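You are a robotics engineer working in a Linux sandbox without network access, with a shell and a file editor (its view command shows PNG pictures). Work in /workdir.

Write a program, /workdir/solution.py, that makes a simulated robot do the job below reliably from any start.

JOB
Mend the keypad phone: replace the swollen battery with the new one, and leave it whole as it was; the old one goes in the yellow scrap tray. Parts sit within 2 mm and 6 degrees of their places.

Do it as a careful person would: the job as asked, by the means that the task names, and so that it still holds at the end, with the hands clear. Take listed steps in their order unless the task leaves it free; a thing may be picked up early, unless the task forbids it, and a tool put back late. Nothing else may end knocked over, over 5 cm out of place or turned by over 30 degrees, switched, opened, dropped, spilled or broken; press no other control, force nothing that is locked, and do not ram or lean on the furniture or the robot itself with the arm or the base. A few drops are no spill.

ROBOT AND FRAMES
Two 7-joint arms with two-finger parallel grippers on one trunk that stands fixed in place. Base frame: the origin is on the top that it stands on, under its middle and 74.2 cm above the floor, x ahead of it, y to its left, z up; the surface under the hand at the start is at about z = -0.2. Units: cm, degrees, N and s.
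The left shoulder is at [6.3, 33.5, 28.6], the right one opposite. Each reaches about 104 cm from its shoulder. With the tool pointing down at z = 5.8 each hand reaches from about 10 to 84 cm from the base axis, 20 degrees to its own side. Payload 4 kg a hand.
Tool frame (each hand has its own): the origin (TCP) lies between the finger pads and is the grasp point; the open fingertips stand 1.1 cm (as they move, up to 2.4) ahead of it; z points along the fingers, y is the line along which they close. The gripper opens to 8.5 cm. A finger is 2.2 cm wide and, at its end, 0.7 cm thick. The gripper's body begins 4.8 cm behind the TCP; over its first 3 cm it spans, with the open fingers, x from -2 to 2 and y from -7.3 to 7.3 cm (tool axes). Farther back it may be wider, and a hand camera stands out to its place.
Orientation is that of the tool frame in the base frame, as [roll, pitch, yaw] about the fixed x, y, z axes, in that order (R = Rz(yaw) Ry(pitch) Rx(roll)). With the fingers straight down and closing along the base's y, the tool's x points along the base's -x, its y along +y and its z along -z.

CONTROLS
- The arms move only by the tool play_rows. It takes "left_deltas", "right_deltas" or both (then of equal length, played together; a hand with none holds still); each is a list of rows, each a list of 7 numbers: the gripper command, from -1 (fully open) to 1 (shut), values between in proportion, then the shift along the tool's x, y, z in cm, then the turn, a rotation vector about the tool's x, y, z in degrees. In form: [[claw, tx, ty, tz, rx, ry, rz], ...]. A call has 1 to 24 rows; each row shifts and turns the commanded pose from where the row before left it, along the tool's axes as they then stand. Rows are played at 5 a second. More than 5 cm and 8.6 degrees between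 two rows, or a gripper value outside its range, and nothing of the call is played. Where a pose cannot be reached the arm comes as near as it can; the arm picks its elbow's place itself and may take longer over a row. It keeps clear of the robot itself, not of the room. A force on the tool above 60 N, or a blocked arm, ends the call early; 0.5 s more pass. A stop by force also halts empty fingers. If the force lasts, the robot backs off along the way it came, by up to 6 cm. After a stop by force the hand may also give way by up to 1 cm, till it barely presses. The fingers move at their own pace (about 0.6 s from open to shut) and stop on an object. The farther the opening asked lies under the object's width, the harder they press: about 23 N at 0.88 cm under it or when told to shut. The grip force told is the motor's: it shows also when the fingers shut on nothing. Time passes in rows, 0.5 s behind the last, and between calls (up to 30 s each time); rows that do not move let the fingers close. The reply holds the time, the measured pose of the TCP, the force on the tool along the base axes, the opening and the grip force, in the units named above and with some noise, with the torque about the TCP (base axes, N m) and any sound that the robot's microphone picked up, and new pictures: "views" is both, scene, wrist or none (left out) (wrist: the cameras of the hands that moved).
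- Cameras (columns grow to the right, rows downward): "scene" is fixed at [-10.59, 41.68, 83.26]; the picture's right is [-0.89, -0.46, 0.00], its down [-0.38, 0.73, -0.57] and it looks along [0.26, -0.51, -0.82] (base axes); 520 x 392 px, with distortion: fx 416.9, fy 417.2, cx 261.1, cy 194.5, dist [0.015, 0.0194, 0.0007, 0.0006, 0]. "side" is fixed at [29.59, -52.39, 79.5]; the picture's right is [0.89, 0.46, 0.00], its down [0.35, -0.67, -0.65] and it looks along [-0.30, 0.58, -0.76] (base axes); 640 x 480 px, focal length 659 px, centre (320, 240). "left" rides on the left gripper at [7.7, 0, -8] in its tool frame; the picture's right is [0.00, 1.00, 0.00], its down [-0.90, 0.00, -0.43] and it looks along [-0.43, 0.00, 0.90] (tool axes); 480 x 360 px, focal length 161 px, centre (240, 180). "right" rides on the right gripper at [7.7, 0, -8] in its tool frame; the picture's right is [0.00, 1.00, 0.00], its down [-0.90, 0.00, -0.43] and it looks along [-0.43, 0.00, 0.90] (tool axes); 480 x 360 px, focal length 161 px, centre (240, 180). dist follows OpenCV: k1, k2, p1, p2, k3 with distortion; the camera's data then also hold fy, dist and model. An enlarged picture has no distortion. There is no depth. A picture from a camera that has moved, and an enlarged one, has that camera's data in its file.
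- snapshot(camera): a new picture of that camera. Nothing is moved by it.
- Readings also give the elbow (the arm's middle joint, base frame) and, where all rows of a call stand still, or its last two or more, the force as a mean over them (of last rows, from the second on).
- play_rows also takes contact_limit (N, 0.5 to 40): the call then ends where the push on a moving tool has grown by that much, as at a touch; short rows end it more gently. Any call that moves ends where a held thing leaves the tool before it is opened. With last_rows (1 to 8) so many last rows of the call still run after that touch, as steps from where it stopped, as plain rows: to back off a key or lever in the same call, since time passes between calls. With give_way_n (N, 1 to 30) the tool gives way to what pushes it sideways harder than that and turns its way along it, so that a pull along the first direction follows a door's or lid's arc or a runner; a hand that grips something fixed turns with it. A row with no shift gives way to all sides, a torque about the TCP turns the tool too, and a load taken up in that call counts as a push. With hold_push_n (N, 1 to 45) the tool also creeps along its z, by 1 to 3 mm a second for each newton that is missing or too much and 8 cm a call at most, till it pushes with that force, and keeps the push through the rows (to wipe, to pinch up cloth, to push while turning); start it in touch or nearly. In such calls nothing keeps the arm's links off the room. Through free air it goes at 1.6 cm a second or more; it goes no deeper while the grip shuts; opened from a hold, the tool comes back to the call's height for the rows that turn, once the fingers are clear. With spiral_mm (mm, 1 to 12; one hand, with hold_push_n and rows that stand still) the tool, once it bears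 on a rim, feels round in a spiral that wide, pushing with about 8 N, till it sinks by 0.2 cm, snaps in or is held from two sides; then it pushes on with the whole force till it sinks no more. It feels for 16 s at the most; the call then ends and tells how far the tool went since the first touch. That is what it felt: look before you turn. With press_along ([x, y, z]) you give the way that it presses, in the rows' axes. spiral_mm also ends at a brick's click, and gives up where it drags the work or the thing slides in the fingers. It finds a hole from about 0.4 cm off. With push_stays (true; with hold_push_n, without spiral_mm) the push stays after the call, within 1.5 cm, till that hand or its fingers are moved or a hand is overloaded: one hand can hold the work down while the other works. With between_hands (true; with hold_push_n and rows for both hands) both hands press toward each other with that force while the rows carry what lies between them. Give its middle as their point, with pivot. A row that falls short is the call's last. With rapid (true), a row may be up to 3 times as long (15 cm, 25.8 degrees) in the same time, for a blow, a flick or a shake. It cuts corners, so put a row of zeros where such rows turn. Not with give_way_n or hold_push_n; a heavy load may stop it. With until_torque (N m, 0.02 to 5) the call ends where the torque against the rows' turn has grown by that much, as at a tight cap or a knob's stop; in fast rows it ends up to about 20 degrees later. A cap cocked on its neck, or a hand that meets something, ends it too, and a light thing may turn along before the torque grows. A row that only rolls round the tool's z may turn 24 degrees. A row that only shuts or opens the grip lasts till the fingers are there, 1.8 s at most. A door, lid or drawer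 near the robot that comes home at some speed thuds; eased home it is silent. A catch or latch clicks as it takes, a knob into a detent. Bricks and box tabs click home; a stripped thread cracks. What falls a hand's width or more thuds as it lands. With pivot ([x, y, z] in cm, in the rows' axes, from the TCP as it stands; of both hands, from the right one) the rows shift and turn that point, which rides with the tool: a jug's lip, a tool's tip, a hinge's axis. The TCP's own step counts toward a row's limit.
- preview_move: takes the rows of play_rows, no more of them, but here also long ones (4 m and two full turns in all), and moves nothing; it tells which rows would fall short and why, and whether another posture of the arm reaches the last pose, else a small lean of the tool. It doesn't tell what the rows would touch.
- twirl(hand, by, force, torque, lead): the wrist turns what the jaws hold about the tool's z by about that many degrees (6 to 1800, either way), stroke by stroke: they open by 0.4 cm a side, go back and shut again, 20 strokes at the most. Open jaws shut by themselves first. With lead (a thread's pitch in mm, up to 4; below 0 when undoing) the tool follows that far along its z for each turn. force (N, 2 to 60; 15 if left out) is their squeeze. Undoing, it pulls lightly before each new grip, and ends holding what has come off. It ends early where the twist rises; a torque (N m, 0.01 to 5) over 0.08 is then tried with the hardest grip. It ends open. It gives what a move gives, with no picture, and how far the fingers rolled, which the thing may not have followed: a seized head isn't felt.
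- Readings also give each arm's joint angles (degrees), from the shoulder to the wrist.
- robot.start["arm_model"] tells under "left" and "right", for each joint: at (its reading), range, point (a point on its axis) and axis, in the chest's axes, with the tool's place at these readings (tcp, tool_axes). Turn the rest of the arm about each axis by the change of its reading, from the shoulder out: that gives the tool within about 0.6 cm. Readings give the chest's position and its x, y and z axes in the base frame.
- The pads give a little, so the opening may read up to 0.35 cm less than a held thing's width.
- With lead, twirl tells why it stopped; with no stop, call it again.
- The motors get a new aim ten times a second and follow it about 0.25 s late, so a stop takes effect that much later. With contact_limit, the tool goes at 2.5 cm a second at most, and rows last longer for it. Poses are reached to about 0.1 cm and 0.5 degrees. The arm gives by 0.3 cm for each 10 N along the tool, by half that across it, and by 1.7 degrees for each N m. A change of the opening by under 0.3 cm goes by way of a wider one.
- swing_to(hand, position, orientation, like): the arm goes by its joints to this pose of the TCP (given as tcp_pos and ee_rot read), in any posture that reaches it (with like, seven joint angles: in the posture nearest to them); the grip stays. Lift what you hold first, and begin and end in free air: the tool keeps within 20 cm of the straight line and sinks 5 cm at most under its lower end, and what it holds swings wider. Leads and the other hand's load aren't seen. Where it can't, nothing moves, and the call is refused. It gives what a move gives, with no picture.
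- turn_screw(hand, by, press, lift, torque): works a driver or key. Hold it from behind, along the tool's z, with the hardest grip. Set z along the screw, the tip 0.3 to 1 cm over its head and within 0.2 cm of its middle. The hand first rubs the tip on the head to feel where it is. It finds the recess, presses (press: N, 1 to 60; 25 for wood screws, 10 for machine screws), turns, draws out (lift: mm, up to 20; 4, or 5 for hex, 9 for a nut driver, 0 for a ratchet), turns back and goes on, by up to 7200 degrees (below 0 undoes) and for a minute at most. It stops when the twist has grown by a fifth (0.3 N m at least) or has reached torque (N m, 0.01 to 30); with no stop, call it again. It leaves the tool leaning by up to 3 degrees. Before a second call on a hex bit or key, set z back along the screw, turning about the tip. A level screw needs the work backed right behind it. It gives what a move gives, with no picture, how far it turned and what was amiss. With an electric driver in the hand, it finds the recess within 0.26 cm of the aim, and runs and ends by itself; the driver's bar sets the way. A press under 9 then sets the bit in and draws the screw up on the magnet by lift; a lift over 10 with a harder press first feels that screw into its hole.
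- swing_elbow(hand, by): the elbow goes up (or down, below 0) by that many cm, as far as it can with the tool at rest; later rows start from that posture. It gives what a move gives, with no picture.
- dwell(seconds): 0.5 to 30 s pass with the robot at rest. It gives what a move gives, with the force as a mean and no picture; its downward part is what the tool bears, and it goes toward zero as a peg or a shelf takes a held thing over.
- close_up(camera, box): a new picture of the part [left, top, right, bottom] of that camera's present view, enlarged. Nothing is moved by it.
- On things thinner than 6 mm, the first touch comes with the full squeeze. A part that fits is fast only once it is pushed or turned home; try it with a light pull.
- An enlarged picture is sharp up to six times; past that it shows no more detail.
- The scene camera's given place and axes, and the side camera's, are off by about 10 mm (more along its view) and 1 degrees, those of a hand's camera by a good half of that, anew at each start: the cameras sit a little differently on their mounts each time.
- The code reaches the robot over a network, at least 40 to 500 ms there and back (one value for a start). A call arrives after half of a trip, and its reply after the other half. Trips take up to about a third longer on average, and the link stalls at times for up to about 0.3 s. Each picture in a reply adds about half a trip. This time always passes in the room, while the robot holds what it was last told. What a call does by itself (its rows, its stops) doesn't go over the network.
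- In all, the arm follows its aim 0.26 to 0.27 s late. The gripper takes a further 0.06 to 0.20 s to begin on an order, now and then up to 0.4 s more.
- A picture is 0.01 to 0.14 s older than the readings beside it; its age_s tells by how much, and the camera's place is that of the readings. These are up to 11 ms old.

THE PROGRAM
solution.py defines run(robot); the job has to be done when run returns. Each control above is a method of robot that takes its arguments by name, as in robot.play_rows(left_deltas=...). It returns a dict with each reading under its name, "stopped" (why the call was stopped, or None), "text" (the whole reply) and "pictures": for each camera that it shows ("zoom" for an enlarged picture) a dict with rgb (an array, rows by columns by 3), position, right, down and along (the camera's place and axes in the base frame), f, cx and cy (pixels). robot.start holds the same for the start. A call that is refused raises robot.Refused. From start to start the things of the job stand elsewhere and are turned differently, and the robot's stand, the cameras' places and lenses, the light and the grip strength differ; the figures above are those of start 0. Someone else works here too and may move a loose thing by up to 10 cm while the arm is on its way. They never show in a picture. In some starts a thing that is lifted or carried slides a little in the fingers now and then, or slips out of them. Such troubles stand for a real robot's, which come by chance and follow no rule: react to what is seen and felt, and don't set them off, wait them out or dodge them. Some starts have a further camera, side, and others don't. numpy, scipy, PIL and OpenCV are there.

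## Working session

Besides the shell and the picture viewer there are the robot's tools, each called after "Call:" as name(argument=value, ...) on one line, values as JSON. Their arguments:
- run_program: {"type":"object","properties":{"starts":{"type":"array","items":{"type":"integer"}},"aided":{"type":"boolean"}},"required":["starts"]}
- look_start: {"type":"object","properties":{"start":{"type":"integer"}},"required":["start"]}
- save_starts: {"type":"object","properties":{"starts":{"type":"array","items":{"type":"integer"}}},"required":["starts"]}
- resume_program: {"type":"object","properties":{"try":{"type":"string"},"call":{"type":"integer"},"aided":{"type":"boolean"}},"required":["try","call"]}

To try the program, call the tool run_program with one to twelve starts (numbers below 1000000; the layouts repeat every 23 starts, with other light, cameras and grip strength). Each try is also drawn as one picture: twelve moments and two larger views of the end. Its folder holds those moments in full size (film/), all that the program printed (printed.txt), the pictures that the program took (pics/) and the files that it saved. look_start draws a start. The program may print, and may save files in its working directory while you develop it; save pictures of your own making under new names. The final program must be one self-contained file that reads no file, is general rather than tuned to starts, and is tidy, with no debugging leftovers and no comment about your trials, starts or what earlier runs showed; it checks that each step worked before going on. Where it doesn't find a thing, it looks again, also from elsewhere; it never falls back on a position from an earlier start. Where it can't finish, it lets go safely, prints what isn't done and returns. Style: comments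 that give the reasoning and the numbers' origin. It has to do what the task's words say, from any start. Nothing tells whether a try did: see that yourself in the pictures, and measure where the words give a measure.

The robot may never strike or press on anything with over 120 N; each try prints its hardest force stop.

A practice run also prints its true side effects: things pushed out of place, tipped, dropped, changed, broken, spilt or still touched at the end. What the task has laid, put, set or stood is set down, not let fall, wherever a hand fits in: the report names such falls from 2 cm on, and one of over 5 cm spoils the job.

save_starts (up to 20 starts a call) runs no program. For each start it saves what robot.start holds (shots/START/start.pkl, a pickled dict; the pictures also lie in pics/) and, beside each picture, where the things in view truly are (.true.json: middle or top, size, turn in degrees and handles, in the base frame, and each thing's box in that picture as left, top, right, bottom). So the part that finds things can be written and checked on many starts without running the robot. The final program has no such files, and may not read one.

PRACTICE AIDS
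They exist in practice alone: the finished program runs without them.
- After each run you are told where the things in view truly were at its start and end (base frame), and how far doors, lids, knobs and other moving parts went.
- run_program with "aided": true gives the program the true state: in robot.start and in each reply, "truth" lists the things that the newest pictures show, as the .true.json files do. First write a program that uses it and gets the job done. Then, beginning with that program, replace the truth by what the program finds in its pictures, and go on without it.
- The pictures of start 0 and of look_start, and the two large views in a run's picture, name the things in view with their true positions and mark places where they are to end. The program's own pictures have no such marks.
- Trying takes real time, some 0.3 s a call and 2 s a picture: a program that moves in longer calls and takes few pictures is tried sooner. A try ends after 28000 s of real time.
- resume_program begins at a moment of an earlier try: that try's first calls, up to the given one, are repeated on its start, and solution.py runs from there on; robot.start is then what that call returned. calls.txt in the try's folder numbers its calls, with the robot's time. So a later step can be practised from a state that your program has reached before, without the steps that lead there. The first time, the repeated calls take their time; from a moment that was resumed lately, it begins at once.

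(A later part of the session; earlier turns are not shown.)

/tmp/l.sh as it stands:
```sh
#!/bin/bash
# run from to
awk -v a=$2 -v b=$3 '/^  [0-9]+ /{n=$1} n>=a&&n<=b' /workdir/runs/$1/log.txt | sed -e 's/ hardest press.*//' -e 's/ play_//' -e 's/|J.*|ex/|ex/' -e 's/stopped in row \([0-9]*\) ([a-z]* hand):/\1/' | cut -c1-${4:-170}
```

```bash
cd /workdir; /tmp/l.sh 031_start74 152 162 170 | grep -v LOOK; echo ...; /tmp/l.sh 031_start74 190 250 180 | grep -v LOOK
```

```text
  152 282s r 17.0 -1.99 26.0 | 179.6 0.1 -179.7 |F 0.4 |g 8.51 0.1 |ex 8 
    SEE open phone (16.59 -4.41 0.05 | 0.0 -0.0 -115.7) TRUE (16.7 -4.4 0.0 | tilt 0 yaw -116.0) match 1.00 signs [0.96 0.31]
    FIT open phone (16.60 -4.41 0.00 | 0.0 -0.0 -115.7) from (16.59 -4.41 0.00 | 0.0 0.0 -115.7) TRUE (16.7 -4.4 0.0 | tilt 0 yaw -116.0) match 1.00 shows 0.19
    SEE cover (18.29 7.21 -0.13 | 0.0 0.0 -116.0) TRUE (18.3 7.2 0.0 | tilt 0 yaw -116.0) match 1.00 signs [1.]
    FIT cover (18.25 7.18 -0.00 | 0.0 -0.0 -116.0) from (18.29 7.21 0.00 | 0.0 0.0 -116.0) TRUE (18.3 7.2 0.0 | tilt 0 yaw -116.0) match 0.99 shows 0.25
    PLAN ('right', '(0.00 0.00 2.37 | 180.0 0.0 0.0)', '(15.90 -5.85 0.90 | 0.0 -0.0 -115.7)') 0.1s
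  155 284s r 17.0 -1.99 26.0 | 179.6 0.1 -179.7 |F -0.4 |g 5.72 0.0 |ex 8 
  156 287s r 18.28 7.1 8.44 | 180.0 0.0 -116.2 |F -0.1 |g 5.72 0.1 |ex 16 
    SEE cover (18.26 7.20 0.00 | 0.0 -0.0 -116.0) TRUE (18.3 7.2 0.0 | tilt 0 yaw -116.0) match 1.00 signs [1.]
    FIT cover (18.26 7.20 0.00 | -0.0 -0.0 -116.0) from (18.26 7.20 0.00 | 0.0 0.0 -116.0) TRUE (18.3 7.2 0.0 | tilt 0 yaw -116.0) match 1.00 shows 0.25
  158 290s r 18.22 7.18 3.7 | -180.0 -0.1 -116.0 |F 0.0 |g 5.72 0.0 |ex 18 
  159 292s r 18.28 7.21 2.74 | -180.0 0.0 -116.0 |F 0.8 |g 5.72 0.1 |ex 18 9 touch
## the fingers met something beside the cover
  160 294s r 18.27 7.21 2.74 | -180.0 0.0 -116.0 |F -0.5 |g 7.63 0.1 |ex 18 
  161 296s r 18.33 7.24 8.78 | -180.0 0.0 -116.0 |F 0.0 |g 7.63 0.1 |ex 18 
  162 298s r 17.07 -1.92 25.89 | -180.0 0.0 179.9 |F -0.2 |g 7.63 0.2 |ex 8 
...
  190 338s r 15.94 -5.93 4.62 | 179.5 -0.1 -115.3 |F -1.4 |g 4.62 29.9 |ex 17 
    FIT phone (16.50 -4.60 1.31 | -0.3 -0.1 -115.4) from (16.58 -4.44 1.40 | -0.3 -0.3 -115.4) TRUE (16.6 -4.5 1.3 | tilt 1 yaw -116.0) match 0.97 shows 0.01
    PHONE_HANGS_ON True 0.2s
  192 340s r 15.97 -5.96 4.21 | 179.8 0.3 -115.2 |F -1.3 |g 4.62 29.6 |ex 17 
  193 341s r 15.87 -6.03 3.89 | 179.8 0.3 -115.2 |F -1.3 |g 4.62 29.9 |ex 17 
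  194 342s r 15.93 -5.96 3.51 | 179.8 0.3 -115.2 |F -0.4 |g 4.62 29.4 |ex 17 
  195 344s r 15.9 -6.0 3.32 | 179.5 0.0 -115.3 |F 0.7 |g 4.62 29.7 |ex 17 3 touch
    LOWER 0.040000000000000036 0.0s
  196 345s r 15.9 -6.0 3.32 | 179.5 0.0 -115.3 |F 0.6 |g 5.52 0.0 |ex 17 
  197 347s r 15.91 -6.08 9.33 | 179.5 0.1 -115.3 |F 0.1 |g 5.52 0.0 |ex 16 
## done: put the cover on
  198 349s r 16.93 -1.9 26.05 | -179.9 0.2 -179.6 |F -0.8 |g 5.52 0.0 |ex 9 
    SEE phone (16.48 -4.62 -0.00 | 0.0 -0.0 -115.5) TRUE (16.6 -4.5 0.0 | tilt 0 yaw -116.0) match 0.99 signs [1.   0.35]
    FIT phone (16.48 -4.62 -0.00 | 0.0 -0.0 -115.5) from (16.48 -4.62 0.00 | 0.0 0.0 -115.5) TRUE (16.6 -4.5 0.0 | tilt 0 yaw -116.0) match 0.99 shows 0.30
    SEE scrap tray (4.71 14.44 0.14 | 0.0 0.0 76.1) TRUE (4.8 14.5 0.0 | tilt 0 yaw -104.0) match 0.84 signs [0.78]
    FIT scrap tray (4.68 14.54 0.00 | 0.0 -0.0 76.0) from (4.71 14.44 0.00 | 0.0 0.0 76.1) TRUE (4.8 14.5 0.0 | tilt 0 yaw -104.0) match 0.86 shows 0.32
    PLAN ('left', '(5.34 0.00 2.72 | 180.0 20.0 0.0)', '(9.86 -0.75 -0.05 | -0.1 1.1 -92.4)') 2.8s
  201 354s r 20.09 -2.03 21.91 | 179.9 -0.5 179.9 |F 0.2 |g 5.52 0.0 |ex 11 
  202 361s r swing 28.02 -35.02 26.98 | 180.0 -0.1 0.0 |F -0.2 |g 5.52 0.0 |ex -1 
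  203 362s l 28.01 35.01 26.97 | 179.8 0.2 -0.3 |F 0.3 |g 8.53 0.1 |ex 0 
  204 368s l swing 16.99 1.93 26.02 | 179.8 0.0 180.0 |F -0.1 |g 8.53 0.1 |ex 8 
  205 369s l 16.99 1.94 26.01 | 179.8 0.0 180.0 |F -0.2 |g 5.72 0.0 |ex 8 
  206 372s l 13.26 -11.33 8.35 | -179.8 19.8 -115.6 |F -0.5 |g 5.72 0.1 |ex 5 
    SEE phone (16.58 -4.73 -0.04 | 0.0 0.0 -115.2) TRUE (16.6 -4.5 0.0 | tilt 0 yaw -116.0) match 0.87 signs [1.   0.64]
    FIT phone (16.54 -4.79 -0.00 | -0.0 0.0 -115.2) from (16.58 -4.73 0.00 | 0.0 0.0 -115.2) TRUE (16.6 -4.5 0.0 | tilt 0 yaw -116.0) match 0.88 shows -0.00
  208 376s l 13.94 -10.32 4.95 | 179.8 20.2 -115.2 |F 0.0 |g 5.72 0.1 |ex 5 
  209 380s l 14.32 -9.53 2.68 | -179.8 19.9 -115.1 |F 0.7 |g 5.72 0.0 |ex 5 
  210 381s l 14.31 -9.54 2.72 | -179.8 19.9 -115.1 |F 1.5 |g 4.6 30.2 |ex 5  heard: pop
  211 382s l 14.3 -9.52 4.44 | -179.7 19.8 -115.1 |F -0.1 |g 4.6 30.0 |ex 6  heard: snap
  212 384s l 9.67 -6.22 3.57 | 179.9 21.0 -92.3 |F 2.8 |g 4.6 29.7 |ex 4  heard: pop
  213 386s l 9.65 -6.2 3.56 | -179.9 21.0 -92.1 |F 0.4 |g 4.6 29.0 |ex 4 3 touch
    LOWER 1.0343516919512399 0.0s
## the phone did not come down on a flat place
    SPARE_PLACE (13.25 -4.00 0.00 | 0.0 0.0 -62.1) 1.0s
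  214 388s l 9.66 -6.18 4.16 | -179.9 21.0 -92.2 |F -0.2 |g 4.6 29.7 |ex 4 
  215 390s l 15.68 -8.59 3.23 | -179.8 20.1 -62.1 |F 0.8 |g 4.6 29.6 |ex 10 
  216 391s l 15.7 -8.58 3.21 | -179.9 20.3 -62.2 |F 1.7 |g 4.6 29.4 |ex 10 3 touch
    LOWER 0.5299931789377061 0.0s
  217 392s l 15.69 -8.58 3.19 | -179.8 20.3 -62.3 |F -0.2 |g 5.53 0.1 |ex 10 
  218 394s l 16.68 -10.34 8.87 | -179.9 20.2 -62.2 |F 0.5 |g 5.53 0.0 |ex 11 
  219 399s l 16.85 1.83 25.87 | -179.8 0.3 179.8 |F -0.6 |g 5.53 0.0 |ex 8 
    SEE scrap tray (4.79 14.34 -0.03 | 0.0 -0.0 76.0) TRUE (4.8 14.5 0.0 | tilt 0 yaw -104.0) match 0.89 signs [0.78]
    FIT scrap tray (4.80 14.32 -0.00 | -0.0 -0.0 76.0) from (4.79 14.34 0.00 | 0.0 0.0 76.0) TRUE (4.8 14.5 0.0 | tilt 0 yaw -104.0) match 0.89 shows 0.33
    SEE phone (12.96 -3.67 0.17 | -0.0 0.0 -63.6) TRUE (12.0 -0.8 0.0 | tilt 0 yaw -104.0) match 0.53 signs [1.   0.37]
    FIT phone (12.99 -3.73 0.00 | -0.0 0.0 -63.3) from (12.96 -3.67 0.00 | 0.0 0.0 -63.6) TRUE (12.0 -0.8 0.0 | tilt 0 yaw -104.0) match 0.53 shows 0.31
  222 401s l 17.04 2.05 26.0 | -180.0 -0.3 -179.6 |F 0.1 |g 5.53 0.1 |ex 8 
    SEE phone (12.98 -3.67 0.19 | -0.0 0.0 -63.6) TRUE (12.0 -0.8 0.0 | tilt 0 yaw -104.0) match 0.53 signs [1.   0.35]
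    FIT phone (13.01 -3.73 0.00 | -0.0 0.0 -63.2) from (12.98 -3.67 0.00 | 0.0 0.0 -63.6) TRUE (12.0 -0.8 0.0 | tilt 0 yaw -104.0) match 0.53 shows 0.33
    SEE scrap tray (4.81 14.34 -0.02 | 0.0 -0.0 76.1) TRUE (4.8 14.5 0.0 | tilt 0 yaw -104.0) match 0.89 signs [0.78]
    FIT scrap tray (4.81 14.33 -0.00 | 0.0 -0.0 76.0) from (4.81 14.34 0.00 | 0.0 0.0 76.1) TRUE (4.8 14.5 0.0 | tilt 0 yaw -104.0) match 0.89 shows 0.33
    PLAN ('left', '(5.34 0.00 2.72 | 180.0 20.0 0.0)', '(9.86 -0.75 -0.05 | -0.1 1.1 -92.4)') 2.5s
  225 406s l 17.04 2.1 25.99 | -179.9 -0.1 -179.8 |F 0.0 |g 5.74 0.0 |ex 8 
  226 411s l 16.44 -10.24 8.29 | -179.9 20.2 -63.1 |F -0.2 |g 5.74 0.0 |ex 10 
    SEE phone (12.99 -3.84 -0.23 | -0.0 0.0 -62.4) TRUE (12.0 -0.8 0.0 | tilt 0 yaw -104.0) match 0.53 signs [1.   0.32]
    FIT phone (13.09 -3.99 -0.00 | -0.0 0.0 -62.9) from (12.99 -3.84 0.00 | 0.0 0.0 -62.4) TRUE (12.0 -0.8 0.0 | tilt 0 yaw -104.0) match 0.49 shows 0.33
  228 414s l 15.84 -9.47 4.97 | 180.0 20.1 -62.8 |F 0.2 |g 5.74 0.0 |ex 10 
  229 418s l 15.44 -8.69 2.59 | 180.0 20.1 -62.8 |F 0.1 |g 5.74 0.0 |ex 11 
  230 418s l 15.47 -8.71 2.77 | -180.0 19.6 -62.8 |F -0.2 |g 5.74 0.1 |ex 10 
  231 420s l 15.47 -8.86 3.06 | -179.9 19.4 -62.9 |F 4.0 |g 3.67 1.3 |ex 10 
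## the fingers closed to 3.67 cm, not on the phone
  232 421s l 15.47 -8.86 3.08 | -179.8 19.4 -62.9 |F 0.8 |g 5.54 0.1 |ex 10 
  233 423s l 16.5 -10.66 8.5 | -179.8 19.9 -62.9 |F -0.7 |g 5.54 0.0 |ex 10 
  234 428s l 16.89 2.13 25.86 | -179.6 0.0 179.9 |F -0.2 |g 5.54 0.0 |ex 8 
    SEE scrap tray (4.79 14.34 -0.04 | 0.0 -0.0 76.1) TRUE (4.8 14.5 0.0 | tilt 0 yaw -104.0) match 0.96 signs [0.78]
    FIT scrap tray (4.80 14.32 -0.00 | -0.0 -0.0 76.1) from (4.79 14.34 0.00 | 0.0 0.0 76.1) TRUE (4.8 14.5 0.0 | tilt 0 yaw -104.0) match 0.92 shows 0.33
    SEE phone (12.99 -3.82 0.14 | -7.7 6.4 -61.8) TRUE (11.9 -0.8 0.0 | tilt 0 yaw -104.0) match 0.64 signs [1.   0.32]
  237 430s l 17.07 1.96 26.08 | 179.9 -0.2 180.0 |F 0.7 |g 5.54 0.1 |ex 8 
    SEE phone (13.01 -3.89 0.15 | -8.8 9.3 -61.8) TRUE (11.9 -0.8 0.0 | tilt 0 yaw -104.0) match 0.66 signs [1.   0.32]
    SEE scrap tray (4.80 14.31 0.00 | 0.0 -0.0 76.1) TRUE (4.8 14.5 0.0 | tilt 0 yaw -104.0) match 0.96 signs [0.78]
    FIT scrap tray (4.80 14.31 0.00 | 0.0 -0.0 76.1) from (4.80 14.31 0.00 | 0.0 0.0 76.1) TRUE (4.8 14.5 0.0 | tilt 0 yaw -104.0) match 0.96 shows 0.33
    PLAN ('left', '(5.34 0.00 2.72 | 180.0 20.0 0.0)', '(9.86 -0.75 -0.05 | -0.1 1.1 -92.4)') 2.7s
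  240 435s l 17.06 1.98 26.06 | 179.8 -0.2 180.0 |F 0.8 |g 5.77 0.1 |ex 8 
  241 440s l 18.22 -10.82 6.89 | 170.0 29.0 -65.1 |F -0.1 |g 5.77 0.1 |ex 16 
    SEE phone (12.93 -3.79 -0.09 | -0.0 0.0 -59.1) TRUE (11.9 -0.8 0.0 | tilt 0 yaw -104.0) match 0.51 signs [1.   0.44]
    FIT phone (13.01 -3.87 -0.00 | -0.0 0.0 -59.4) from (12.93 -3.79 0.00 | 0.0 0.0 -59.1) TRUE (11.9 -0.8 0.0 | tilt 0 yaw -104.0) match 0.48 shows 0.38
  243 443s l 16.2 -9.11 4.99 | -179.9 19.8 -59.6 |F 0.6 |g 5.77 0.0 |ex 10 
  244 447s l 15.65 -8.46 2.77 | 180.0 20.1 -59.4 |F -0.2 |g 5.77 0.1 |ex 11 
  245 448s l 15.64 -8.67 3.06 | -179.9 19.9 -59.4 |F 5.9 |g 3.85 5.7 |ex 10 
## the fingers closed to 3.85 cm, not on the phone
  246 450s l 15.64 -8.65 3.08 | -179.8 19.8 -59.4 |F 0.7 |g 5.76 0.1 |ex 10 
  247 452s l 16.76 -10.33 8.39 | -179.8 20.2 -59.4 |F -0.3 |g 5.76 0.1 |ex 10 
  248 456s l 17.05 2.03 26.05 | -179.7 -0.2 180.0 |F 0.4 |g 5.76 0.0 |ex 8 
    SEE scrap tray (4.80 14.33 -0.02 | 0.0 -0.0 76.1) TRUE (4.8 14.5 0.0 | tilt 0 yaw -104.0) match 0.89 signs [0.77]
    FIT scrap tray (4.80 14.32 -0.00 | -0.0 -0.0 76.0) from (4.80 14.33 0.00 | 0.0 0.0 76.1) TRUE (4.8 14.5 0.0 | tilt 0 yaw -104.0) match 0.89 shows 0.32
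    SEE phone (13.08 -3.67 0.18 | -0.0 0.0 -59.4) TRUE (11.9 -0.8 0.0 | tilt 0 yaw -104.0) match 0.53 signs [1.   0.32]
    FIT phone (13.10 -3.72 0.00 | -0.0 0.0 -59.3) from (13.08 -3.67 0.00 | 0.0 0.0 -59.4) TRUE (11.9 -0.8 0.0 | tilt 0 yaw -104.0) match 0.53 shows 0.33
```

```bash
cd /workdir && cat make.sh && wc -l src/* && cat src/a_head.py src/a_kinds.py src/b_vision.py
```

```text
#!/bin/bash
cd /workdir; cat src/a_head.py src/a_kinds.py src/b_vision.py src/c_arm.py src/d_plan.py src/e_job.py > core.py
if [ "$1" = final ]; then cp core.py solution.py; else cat core.py src/z_debug.py > solution.py; fi
python3 -c "import core" && wc -l core.py
  112 src/a_head.py
   68 src/a_kinds.py
  228 src/b_vision.py
  209 src/c_arm.py
  228 src/d_plan.py
  467 src/e_job.py
   69 src/z_debug.py
 1381 total
"""Mend the keypad phone: cover off, swollen battery to the tray, new one in, cover on.

The cover only comes off while the body is held down, and the two hands fit side by side
only in a small region ahead of the trunk. So the phone is slid there first and put back
at the end. Everything is measured with the hand cameras, which are first calibrated on
the phone. Units are cm, degrees and N; poses are 4x4 matrices in the base frame.
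"""
import functools
import itertools
from dataclasses import dataclass, replace

import cv2
import numpy as np
from scipy.optimize import least_squares
from scipy.spatial.transform import Rotation

UP = np.array([0.0, 0.0, 1.0])


class GiveUp(Exception):
    """The job cannot be taken further."""


class Setback(Exception):
    """One attempt at a step failed; the step may be tried again after a new look."""


class Dropped(Setback):
    def __init__(self, kind, pose):
        super().__init__(f'the {kind.name} slipped out of the fingers')
        self.kind, self.pose = kind, pose


# ---------------------------------------------------------------- geometry

def pose_of(x=0.0, y=0.0, z=0.0, roll=0.0, pitch=0.0, yaw=0.0):
    pose = np.eye(4)
    pose[:3, :3] = Rotation.from_euler('xyz', [roll, pitch, yaw], degrees=True).as_matrix()
    pose[:3, 3] = x, y, z
    return pose


def apply(pose, points):
    return np.asarray(points, float) @ pose[:3, :3].T + pose[:3, 3]


def heading(pose):
    return np.degrees(np.arctan2(pose[1, 0], pose[0, 0]))


def tilt(pose):
    return np.degrees(np.arccos(np.clip(pose[2, 2], -1, 1)))


def wrap(angle):
    return (angle + 180) % 360 - 180


def apart(a, b):
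    """Level distance and turn between two poses."""
    return np.linalg.norm(a[:2, 3] - b[:2, 3]), abs(wrap(heading(a) - heading(b)))


def ramp(value, zero, one):
    return np.clip((value - zero) / (one - zero), 0, 1)


def box_corners(low, high):
    return np.array(list(itertools.product(*zip(low, high))), float)


def box_distance(points, low, high):
    """Signed distance of points from a box with edges along the axes."""
    out = np.maximum(np.asarray(low) - points, points - np.asarray(high))
    return np.linalg.norm(np.maximum(out, 0), axis=-1) + np.minimum(out.max(axis=-1), 0)


def rounded_block(x_range, width, radii, rings):
    """Corners of a convex block: a rectangle whose -x and +x ends are rounded by the two
    radii, repeated at each (height, inset) ring."""
    points = []
    for (z, inset), (end, side) in itertools.product(rings, itertools.product((0, 1), (-1, 1))):
        way, radius = 2 * end - 1, max(radii[end], inset)
        for angle in np.radians([0, 22.5, 45, 67.5, 90]):
            points.append([x_range[end] - way * (radius - (radius - inset) * np.cos(angle)),
                           side * (width / 2 - radius + (radius - inset) * np.sin(angle)), z])
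    return np.array(points)


# ---------------------------------------------------------------- the hand's shape

def finger_reach(gap):
    """How far the fingertips stand ahead of the TCP; they swing forward as they close."""
    return float(np.interp(gap, [0, 2, 3.4, 4.6, 5.6, 7, 8.5], [2.4, 2.4, 2.33, 2.17, 1.97, 1.6, 1.1]))


def hand_boxes(gap):
    """Boxes round the hand in the tool frame: the gripper first, then what is mounted on it."""
    pad, tip = gap / 2, finger_reach(gap)
    finger = [((-1.1, pad, tip - 1), (1.1, pad + 0.7, tip)),
              ((-1.1, pad, tip - 4), (1.1, pad + 1.3, tip - 0.6)),
              ((-1.5, pad, tip - 6.2), (1.5, pad + 3.5, tip - 4.2)),
              ((-1.3, 2, -8.6), (1.3, 6.3 + 0.09 * gap, tip - 6.2))]
    mirrored = [((low[0], -high[1], low[2]), (high[0], -low[1], high[2])) for low, high in finger]
    gripper = finger + mirrored + [((-2, -4.3, -10.7), (2, 4.3, -4.8))]
    mounted = [((-5.7, -1.8, -12.5), (-3.2, 1.8, -8.6)),
               ((3.5, -1.4, -13), (10, 1.4, -8)),
               ((3, -4.6, -17.2), (7.9, 4.6, -14.5)),
               ((-3.5, -3.5, -25), (3.5, 3.5, -10.7))]
    return gripper, mounted


# ---------------------------------------------------------------- the things

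@dataclass(eq=False)
class Kind:
    """A thing's own frame lies under its middle, with x along it, away from the lens or contacts."""
    name: str
    size: tuple
    colour: str = ''      # the map in which it stands out
    blocks: tuple = ()    # convex pieces that give its outline
    signs: tuple = ()     # (colour, spots, +1 or -1, bound): its share there is over or under the bound
    tips: float = 0.0     # height of the fingertips over its underside when it is gripped
    grips: tuple = ((0, 0),)    # (shift along x, lean) of the hand, best first
    floor: float = 0.0    # height at which a part rests in or on it

    @property
    def box(self):
        return np.multiply(self.size, (-0.5, -0.5, 0)), np.multiply(self.size, (0.5, 0.5, 1))

    def footprint(self, margin=0.0):
        length, width = self.size[0] / 2 + margin, self.size[1] / 2 + margin
        return patch((-length, length), (-width, width), 0, 9)


def patch(x_range, y_range, z, count=7):
    return np.array(list(itertools.product(np.linspace(*x_range, count), np.linspace(*y_range, count), [z])))


# Sizes and features as measured on the parts in calibrated close-ups.
LENS_RING = np.array([[-4.17 + 0.36 * np.cos(a), 0.36 * np.sin(a), 1.7] for a in np.arange(12) * np.pi / 6])
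# Close to the trunk the phone has to be taken by one end, with the hand leaning away.
PHONE_GRIPS = sorted(itertools.product((0, 2, -2, 3.2, -3.2, 4.2, -4.2, 4.6, -4.6), (0, 12, -12, 20, -20, 27, -27)),
                     key=lambda grip: abs(grip[0]) / 4.6 + abs(grip[1]) / 20)
# A battery is known by its label alone: its sides lie in shade and its contacts' end is black.
LABEL = rounded_block((-2.32, 2.64), 3.41, (0.05, 0.1), [(0.6, 0)])
CONTACTS = ('gold', patch((-2.55, -2.45), (0.35, 1.3), 0.6), 1, 0.15)
STAIN = patch((0.7, 2.2), (-1.4, -0.3), 0.6)

PHONE = Kind('phone', (10.8, 4.6, 1.7), 'red',
             (rounded_block((-5.43, 5.43), 4.65, (0.7, 0.7), [(0, 0.6), (0.6, 0), (1.62, 0), (1.7, 0.08)]),),
             (('red', patch((-1.5, 4.5), (-1.7, 1.7), 1.7), 1, 0.6), ('red', LENS_RING, -1, 0.65)),
             0.3, PHONE_GRIPS)
OPEN_PHONE = Kind('open phone', (10.8, 4.6, 1.7), 'solid',
                  (rounded_block((-5.46, 5.46), 4.71, (0.7, 0.7), [(0, 0.6), (0.6, 0), (0.9, 0)]),
                   rounded_block((-5.46, -2.2), 4.71, (0.7, 0.7), [(0.6, 0), (1.62, 0), (1.7, 0.03)])),
                  (('red', patch((-4.9, -2.7), (-1.7, 1.7), 1.7), 1, 0.6),
                   ('red', patch((0, 4.5), (-1.5, 1.5), 1.3), -1, 0.5)),
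                  0.2, PHONE_GRIPS, floor=0.9)
COVER = Kind('cover', (7.6, 4.6, 0.8), 'red',
             (rounded_block((-3.8, 3.83), 4.65, (0.15, 0.7), [(0, 0), (0.72, 0), (0.8, 0.08)]),),
             (('red', patch((-3.3, 3.3), (-1.8, 1.8), 0.8), 1, 0.75),), 0.2)
NEW_BATTERY = Kind('new battery', (5.3, 3.4, 0.6), 'white', (LABEL,),
                   (('white', patch((-2, 2.3), (-1.4, 1.4), 0.6, 15), 1, 0.4), CONTACTS, ('gold', STAIN, -1, 0.15)),
                   0.15)
# Lifted out of the shade, the battery's plain end shows as white as its label.
HELD_BATTERY = replace(NEW_BATTERY, blocks=(np.vstack([LABEL, [[2.6, 1.6, 0.02], [2.6, -1.6, 0.02]]]),))
OLD_BATTERY = Kind('swollen battery', (5.3, 3.4, 0.6), 'grey', (LABEL,),
                   (('grey', patch((-2, 2.3), (-1.4, 1.4), 0.6, 15), 1, 0.4), ('gold', STAIN, 1, 0.15)), 0.15)
TRAY = Kind('scrap tray', (12.5, 10.0, 3.0), 'yellow',
            (rounded_block((-6.35, 6.35), 10.1, (1, 1), [(0, 0.4), (2.7, 0)]),),
            (('yellow', patch((-5, 5), (-4, 4), 2), 1, 0.45),), floor=0.4)
# The new battery waits on a small block, on a pad that juts out by 2 cm all round.
STAND = Kind('stand', (9.3, 7.4, 1.2), floor=1.2)

# Where the parts sit in the phone's frame.
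BAY = pose_of(1.45, 0, 0.9)
COVER_SEAT = pose_of(1.6, 0, 0.9)


# ---------------------------------------------------------------- seeing

# How far a thing may be off a guess (x, y, z, roll, pitch, yaw in its own axes).
LOOSE = (2, 2, 1, 8, 8, 10)
LEVEL = (2, 2, 1, 1e-3, 1e-3, 10)
LYING = (2, 2, 1e-3, 1e-3, 1e-3, 10)
GRIPPED = (1, 0.3, 0.3, 2, 6, 2)


def camera_pose(picture):
    return np.vstack([np.column_stack([picture[key] for key in ('right', 'down', 'along', 'position')]), [0, 0, 0, 1]])


class View:
    """One picture of a hand camera, sorted into the colours that tell the things apart."""

    def __init__(self, picture, tool, gap, mount):
        self.given = camera_pose(picture)
        self.focal, self.centre = picture['f'], np.array([picture['cx'], picture['cy']], float)
        self.tool, self.gap = tool, gap
        self.colours = self.sort_colours(cv2.GaussianBlur(picture['rgb'].astype(np.float32), (0, 0), 0.7))
        self.set_mount(mount)

    @staticmethod
    def sort_colours(rgb):
        """Maps from 0 to 1. The teal mat, (0.65, 1, 1.05) in white light, is the reference
        that takes out brightness and colour cast."""
        teal = (rgb[..., 1:].min(axis=2) > 1.2 * rgb[..., 0]) & (rgb[..., 1] > 25)
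        mat = np.median(rgb[teal], axis=0) if teal.mean() > 0.005 else np.float32([72, 111, 116])
        r, g, b = np.moveaxis(rgb / mat * np.float32([0.65, 1, 1.05]), 2, 0) + 0.02
        warm, blue, light = (r - g) / (r + g), b / g, (r + g + b) / 3
        # warm is -0.2 on the mat, 0 on grey and over 0.2 on the phone; blue is 1 on all of
        # these, 0.7 on the wooden bench and 0.4 on the tray; light is 0.7 on the grey pad.
        neutral = ramp(abs(warm), 0.12, 0.06) * ramp(blue, 0.72, 0.85)
        return dict(teal=ramp(warm, -0.08, -0.15) * ramp(blue, 0.85, 0.95),
                    solid=ramp(warm, -0.19, 0.05) * ramp(blue, 0.72, 0.85),
                    red=ramp(warm, -0.1, 0.25) * ramp(blue, 0.72, 0.85),
                    yellow=ramp(blue, 0.65, 0.48) * ramp(warm, -0.02, 0.04),
                    gold=ramp(blue, 0.94, 0.8) * ramp(warm, 0.25, 0.15) * ramp(light, 0.3, 0.45),
                    white=neutral * ramp(light, 0.7, 1.3),
                    grey=neutral * ramp(light, 0.4, 0.75))

    def set_mount(self, mount):
        """mount is the camera's true pose in its given one. Also marks what the gripper hides."""
        self.camera = self.given @ mount
        self.open = np.ones(self.colours['red'].shape, np.float32)
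        for low, high in hand_boxes(self.gap)[0]:
            corners = apply(self.tool, box_corners(np.subtract(low, 0.15), np.add(high, 0.15)))
            cv2.fillConvexPoly(self.open, cv2.convexHull(self.project(corners).astype(np.int32)), 0.0)

    def hide(self, kind, pose):
        """Marks what a thing in the foreground hides."""
        corners = apply(pose, box_corners(kind.box[0] - 0.15, kind.box[1] + 0.15))
        cv2.fillConvexPoly(self.open, cv2.convexHull(self.project(corners).astype(np.int32)), 0.0)

    def project(self, points, camera=None):
        camera = self.camera if camera is None else camera
        local = (points - camera[:3, 3]) @ camera[:3, :3]
        return self.centre + self.focal * local[..., :2] / np.maximum(local[..., 2:], 0.5)

    @staticmethod
    def sample(image, pixels):
        """Pixel coordinates count from the picture's corner, OpenCV's from the first pixel's middle."""
        return cv2.remap(image, (pixels - 0.5).astype(np.float32), None, cv2.INTER_LINEAR)

    def share(self, colour, pose, spots):
        """Mean of a colour over spots of a thing; nan where they cannot be seen."""
        pixels = self.project(apply(pose, spots))[None]
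        seen = self.sample(self.open, pixels) > 0.99
        return float(self.sample(self.colours[colour], pixels)[seen].mean()) if seen.mean() > 0.3 else np.nan

    def shows(self, kind, pose):
        """By how much the least clear of the kind's signs is met there; below 0 where one is not."""
        margins = [sense * (self.share(colour, pose, spots) - bound) for colour, spots, sense, bound in kind.signs]
        return float(np.nan_to_num(margins, nan=-1).min())

    def outline(self, kind, pose):
        """Points on the thing, 0.2 cm apart, that form its outline here, and the outline's normals."""
        flat = [self.project(apply(pose, block)).astype(np.float32) for block in kind.blocks]
        hulls = [cv2.convexHull(pixels, returnPoints=False)[:, 0] for pixels in flat]
        points, normals = [], []
        for block, pixels, hull in zip(kind.blocks, flat, hulls):
            others = [p[h] for p, h in zip(flat, hulls) if p is not pixels]
            for a, b in zip(hull, np.roll(hull, -1)):
                du, dv = pixels[b] - pixels[a]
                count = round(np.linalg.norm(block[b] - block[a]) / 0.2)
                for part in (np.arange(count) + 0.5) / max(count, 1):
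                    pixel = tuple(map(float, pixels[a] + part * (pixels[b] - pixels[a])))
                    if all(cv2.pointPolygonTest(other, pixel, True) < -0.5 for other in others):
                        points.append(block[a] + part * (block[b] - block[a]))
                        normals.append(np.array([dv, -du]) / np.hypot(du, dv))
        return np.array(points), np.array(normals)

    def edge_marks(self, kind, pose, reach):
        """For each outline point the place, within reach (cm), where the thing's colour ends."""
        points, normals = self.outline(kind, pose)
        scale = self.focal / np.linalg.norm(pose[:3, 3] - self.camera[:3, 3])
        span = max(reach * scale, 2.5)
        steps = np.arange(-span - 2, span + 2.1, 0.5)
        lines = self.project(apply(pose, points))[:, None] + steps[:, None] * normals[:, None]
        colour, seen = self.sample(self.colours[kind.colour], lines), self.sample(self.open, lines) > 0.99
        fall = (colour[:, :-8] - colour[:, 8:]) * seen[:, :-8] * seen[:, 8:]
        best = np.argmax(fall * (1 - 0.3 * (steps[4:-4] / span) ** 2), axis=1)
        rows = np.arange(len(points))
        # The edge is the centre of the fall over the four pixels round the steepest place.
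        drops = np.maximum(-np.diff(colour[rows[:, None], best[:, None] + np.arange(9)]), 0) + 1e-9
        shift = steps[best] + drops @ (0.25 + 0.5 * np.arange(8)) / drops.sum(axis=1)
        good = fall[rows, best] > 0.3
        pixels = self.project(apply(pose, points)) + shift[:, None] * normals
        return Marks(points[good], pixels[good], normals[good] / scale, int(seen[:, len(steps) // 2].sum()))

    def search(self, kind, height, area, count=3):
        """Best places for the thing's top, a rectangle of its colour with none round it, in a
        map of the area (x0, y0, x1, y1) at that height."""
        cell, (length, width) = 0.2, kind.size[:2]
        xs, ys = np.arange(area[0] - 7, area[2] + 7, cell), np.arange(area[1] - 7, area[3] + 7, cell)
        pixels = self.project(np.dstack([*np.meshgrid(xs, ys), np.full((len(ys), len(xs)), height)]))
        seen = self.sample(self.open, pixels)
        colour = self.sample(self.colours[kind.colour], pixels) * seen
        half = int((np.hypot(length, width) / 2 + 1.2) / cell)
        u, v = np.meshgrid(*[cell * np.arange(-half, half + 1)] * 2)
        scores, turns = [], np.arange(0, 180, 6)
        for c, s in zip(np.cos(np.radians(turns)), np.sin(np.radians(turns))):
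            beyond = np.maximum(abs(c * u + s * v) - length / 2, abs(c * v - s * u) - width / 2)
            means = []
            for part in (beyond < 0, (beyond > 0.2) & (beyond < 1)):
                kernel = (part / part.sum()).astype(np.float32)
                means.append(cv2.filter2D(colour, -1, kernel) / np.maximum(cv2.filter2D(seen, -1, kernel), 0.6))
            scores.append(means[0] - means[1])
        x, y = np.meshgrid(xs, ys)
        turn = turns[np.argmax(scores, axis=0)]
        score = np.max(scores, axis=0) * ((x >= area[0]) & (x <= area[2]) & (y >= area[1]) & (y <= area[3]))
        for _ in range(count):
            at = np.unravel_index(score.argmax(), score.shape)
            if score[at] < 0.25:
                return
            yield pose_of(x[at], y[at], height - kind.size[2], yaw=turn[at])
            score[np.hypot(x - x[at], y - y[at]) < 2] = 0


@dataclass
class Marks:
    """Edges found in one view; the normals are scaled so that misses come out in cm."""
    points: np.ndarray
    pixels: np.ndarray
    normals: np.ndarray
    looked_for: int

    def misses(self, view, pose, camera=None):
        return ((view.project(apply(pose, self.points), camera) - self.pixels) * self.normals).sum(axis=1)


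def solve(misses, spread, scatter):
    """Least squares in which misses far over scatter (cm) count little and the unknowns are
    expected within their spread. Misses along an edge go together, hence the weight of a third."""
    def terms(x):
        miss = misses(x * spread) / scatter
        return np.r_[np.sign(miss) * np.sqrt(np.log1p(miss ** 2)) / 3, x]
    return least_squares(terms, np.zeros(len(spread)), method='lm', max_nfev=200).x * spread


def fit(kind, guess, views, spread, reach=0.8):
    """Draws the thing's outline onto the edges in the views. spread tells how far it may be off
    the guess, in its own axes. Returns the pose and the share of the outline that matches."""
    pose = guess
    for reach in (reach, reach / 2, 0.2, 0.12):
        marks = [view.edge_marks(kind, pose, reach) for view in views]
        if sum(len(m.points) for m in marks) < 15:
            return guess, 0.0

        def misses(change):
            return np.concatenate([m.misses(v, guess @ pose_of(*change)) for m, v in zip(marks, views)])
        change = solve(misses, np.array(spread, float), reach / 3)
        pose = guess @ pose_of(*change)
    return pose, (abs(misses(change)) < 0.1).sum() / max(sum(m.looked_for for m in marks), 40)


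def calibrate(kind, views, poses):
    """The camera's mounting error, from views of one thing that lies flat on the mat; poses
    are the fits to the single views. Returns it, the thing's pose and the worst view's misfit."""
    # The cameras sit some 0.5 cm and 0.5 degrees off; the thing's place is left free.
    spread = np.array([0.7] * 3 + [0.7] * 3 + [5, 5, 10])
    for _ in range(2):
        marks = [view.edge_marks(kind, pose, 0.15) for view, pose in zip(views, poses)]

        def unpack(x):
            return pose_of(*x[:6]), pose_of(*(poses[0][:2, 3] + x[6:8]), yaw=heading(poses[0]) + x[8])

        def misses(x):
            mount, pose = unpack(x)
            return [m.misses(view, pose, view.given @ mount) for m, view in zip(marks, views)]
        x = least_squares(lambda x: np.r_[np.concatenate(misses(x)), 0.1 * x / spread], np.zeros(9),
                          loss='soft_l1', f_scale=0.05).x
        (mount, pose), misfit = unpack(x), max(np.percentile(abs(m), 75) if len(m) else 1 for m in misses(x))
        poses = [pose] * len(views)
        for view in views:
            view.set_mount(mount)
    return mount, pose, misfit


def recognise(kind, guess, view):
    """The thing's pose if the view shows it within some 3 cm of the guess, else None."""
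    x, y, z = guess[:3, 3]
    starts = itertools.chain([guess], view.search(kind, z + kind.size[2], (x - 3, y - 3, x + 3, y + 3)))
    for start in starts:
        # The outline is much the same either way round; where the signs are too, the guess decides.
        ways = sorted([start, start @ pose_of(yaw=180)], key=lambda way: apart(way, guess)[1])
        fits = [fit(kind, way, [view], LOOSE) for way in ways]
        clearness = [view.shows(kind, pose) if match > 0.6 else -1 for pose, match in fits]
        pose, match = fits[clearness[1] > max(clearness[0] + 0.15, 0)]
        if match > 0.6 and view.shows(kind, pose) > 0:
            # One view tells a tilt poorly, so a level pose that fits as well is preferred.
            level, level_match = fit(kind, pose_of(*pose[:3, 3], yaw=heading(pose)), [view], LEVEL)
            return level if level_match > match - 0.1 else pose
    return None


def find_mat(view):
    """The mat's extent (x0, y0, x1, y1): the largest teal patch of the bench."""
    x, y = np.meshgrid(np.arange(-15, 45, 0.25), np.arange(-45, 45, 0.25))
    teal = view.sample(view.colours['teal'], view.project(np.dstack([x, y, 0 * x]))) > 0.5
    count, labels = cv2.connectedComponents(cv2.morphologyEx(teal.astype(np.uint8), cv2.MORPH_CLOSE, np.ones((3, 3))))
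    if count < 2:
        raise GiveUp('the work mat is not in sight')
    mat = labels == 1 + np.bincount(labels[labels > 0] - 1).argmax()
    return x[mat].min(), y[mat].min(), np.percentile(x[mat], 99.5), y[mat].max()
```

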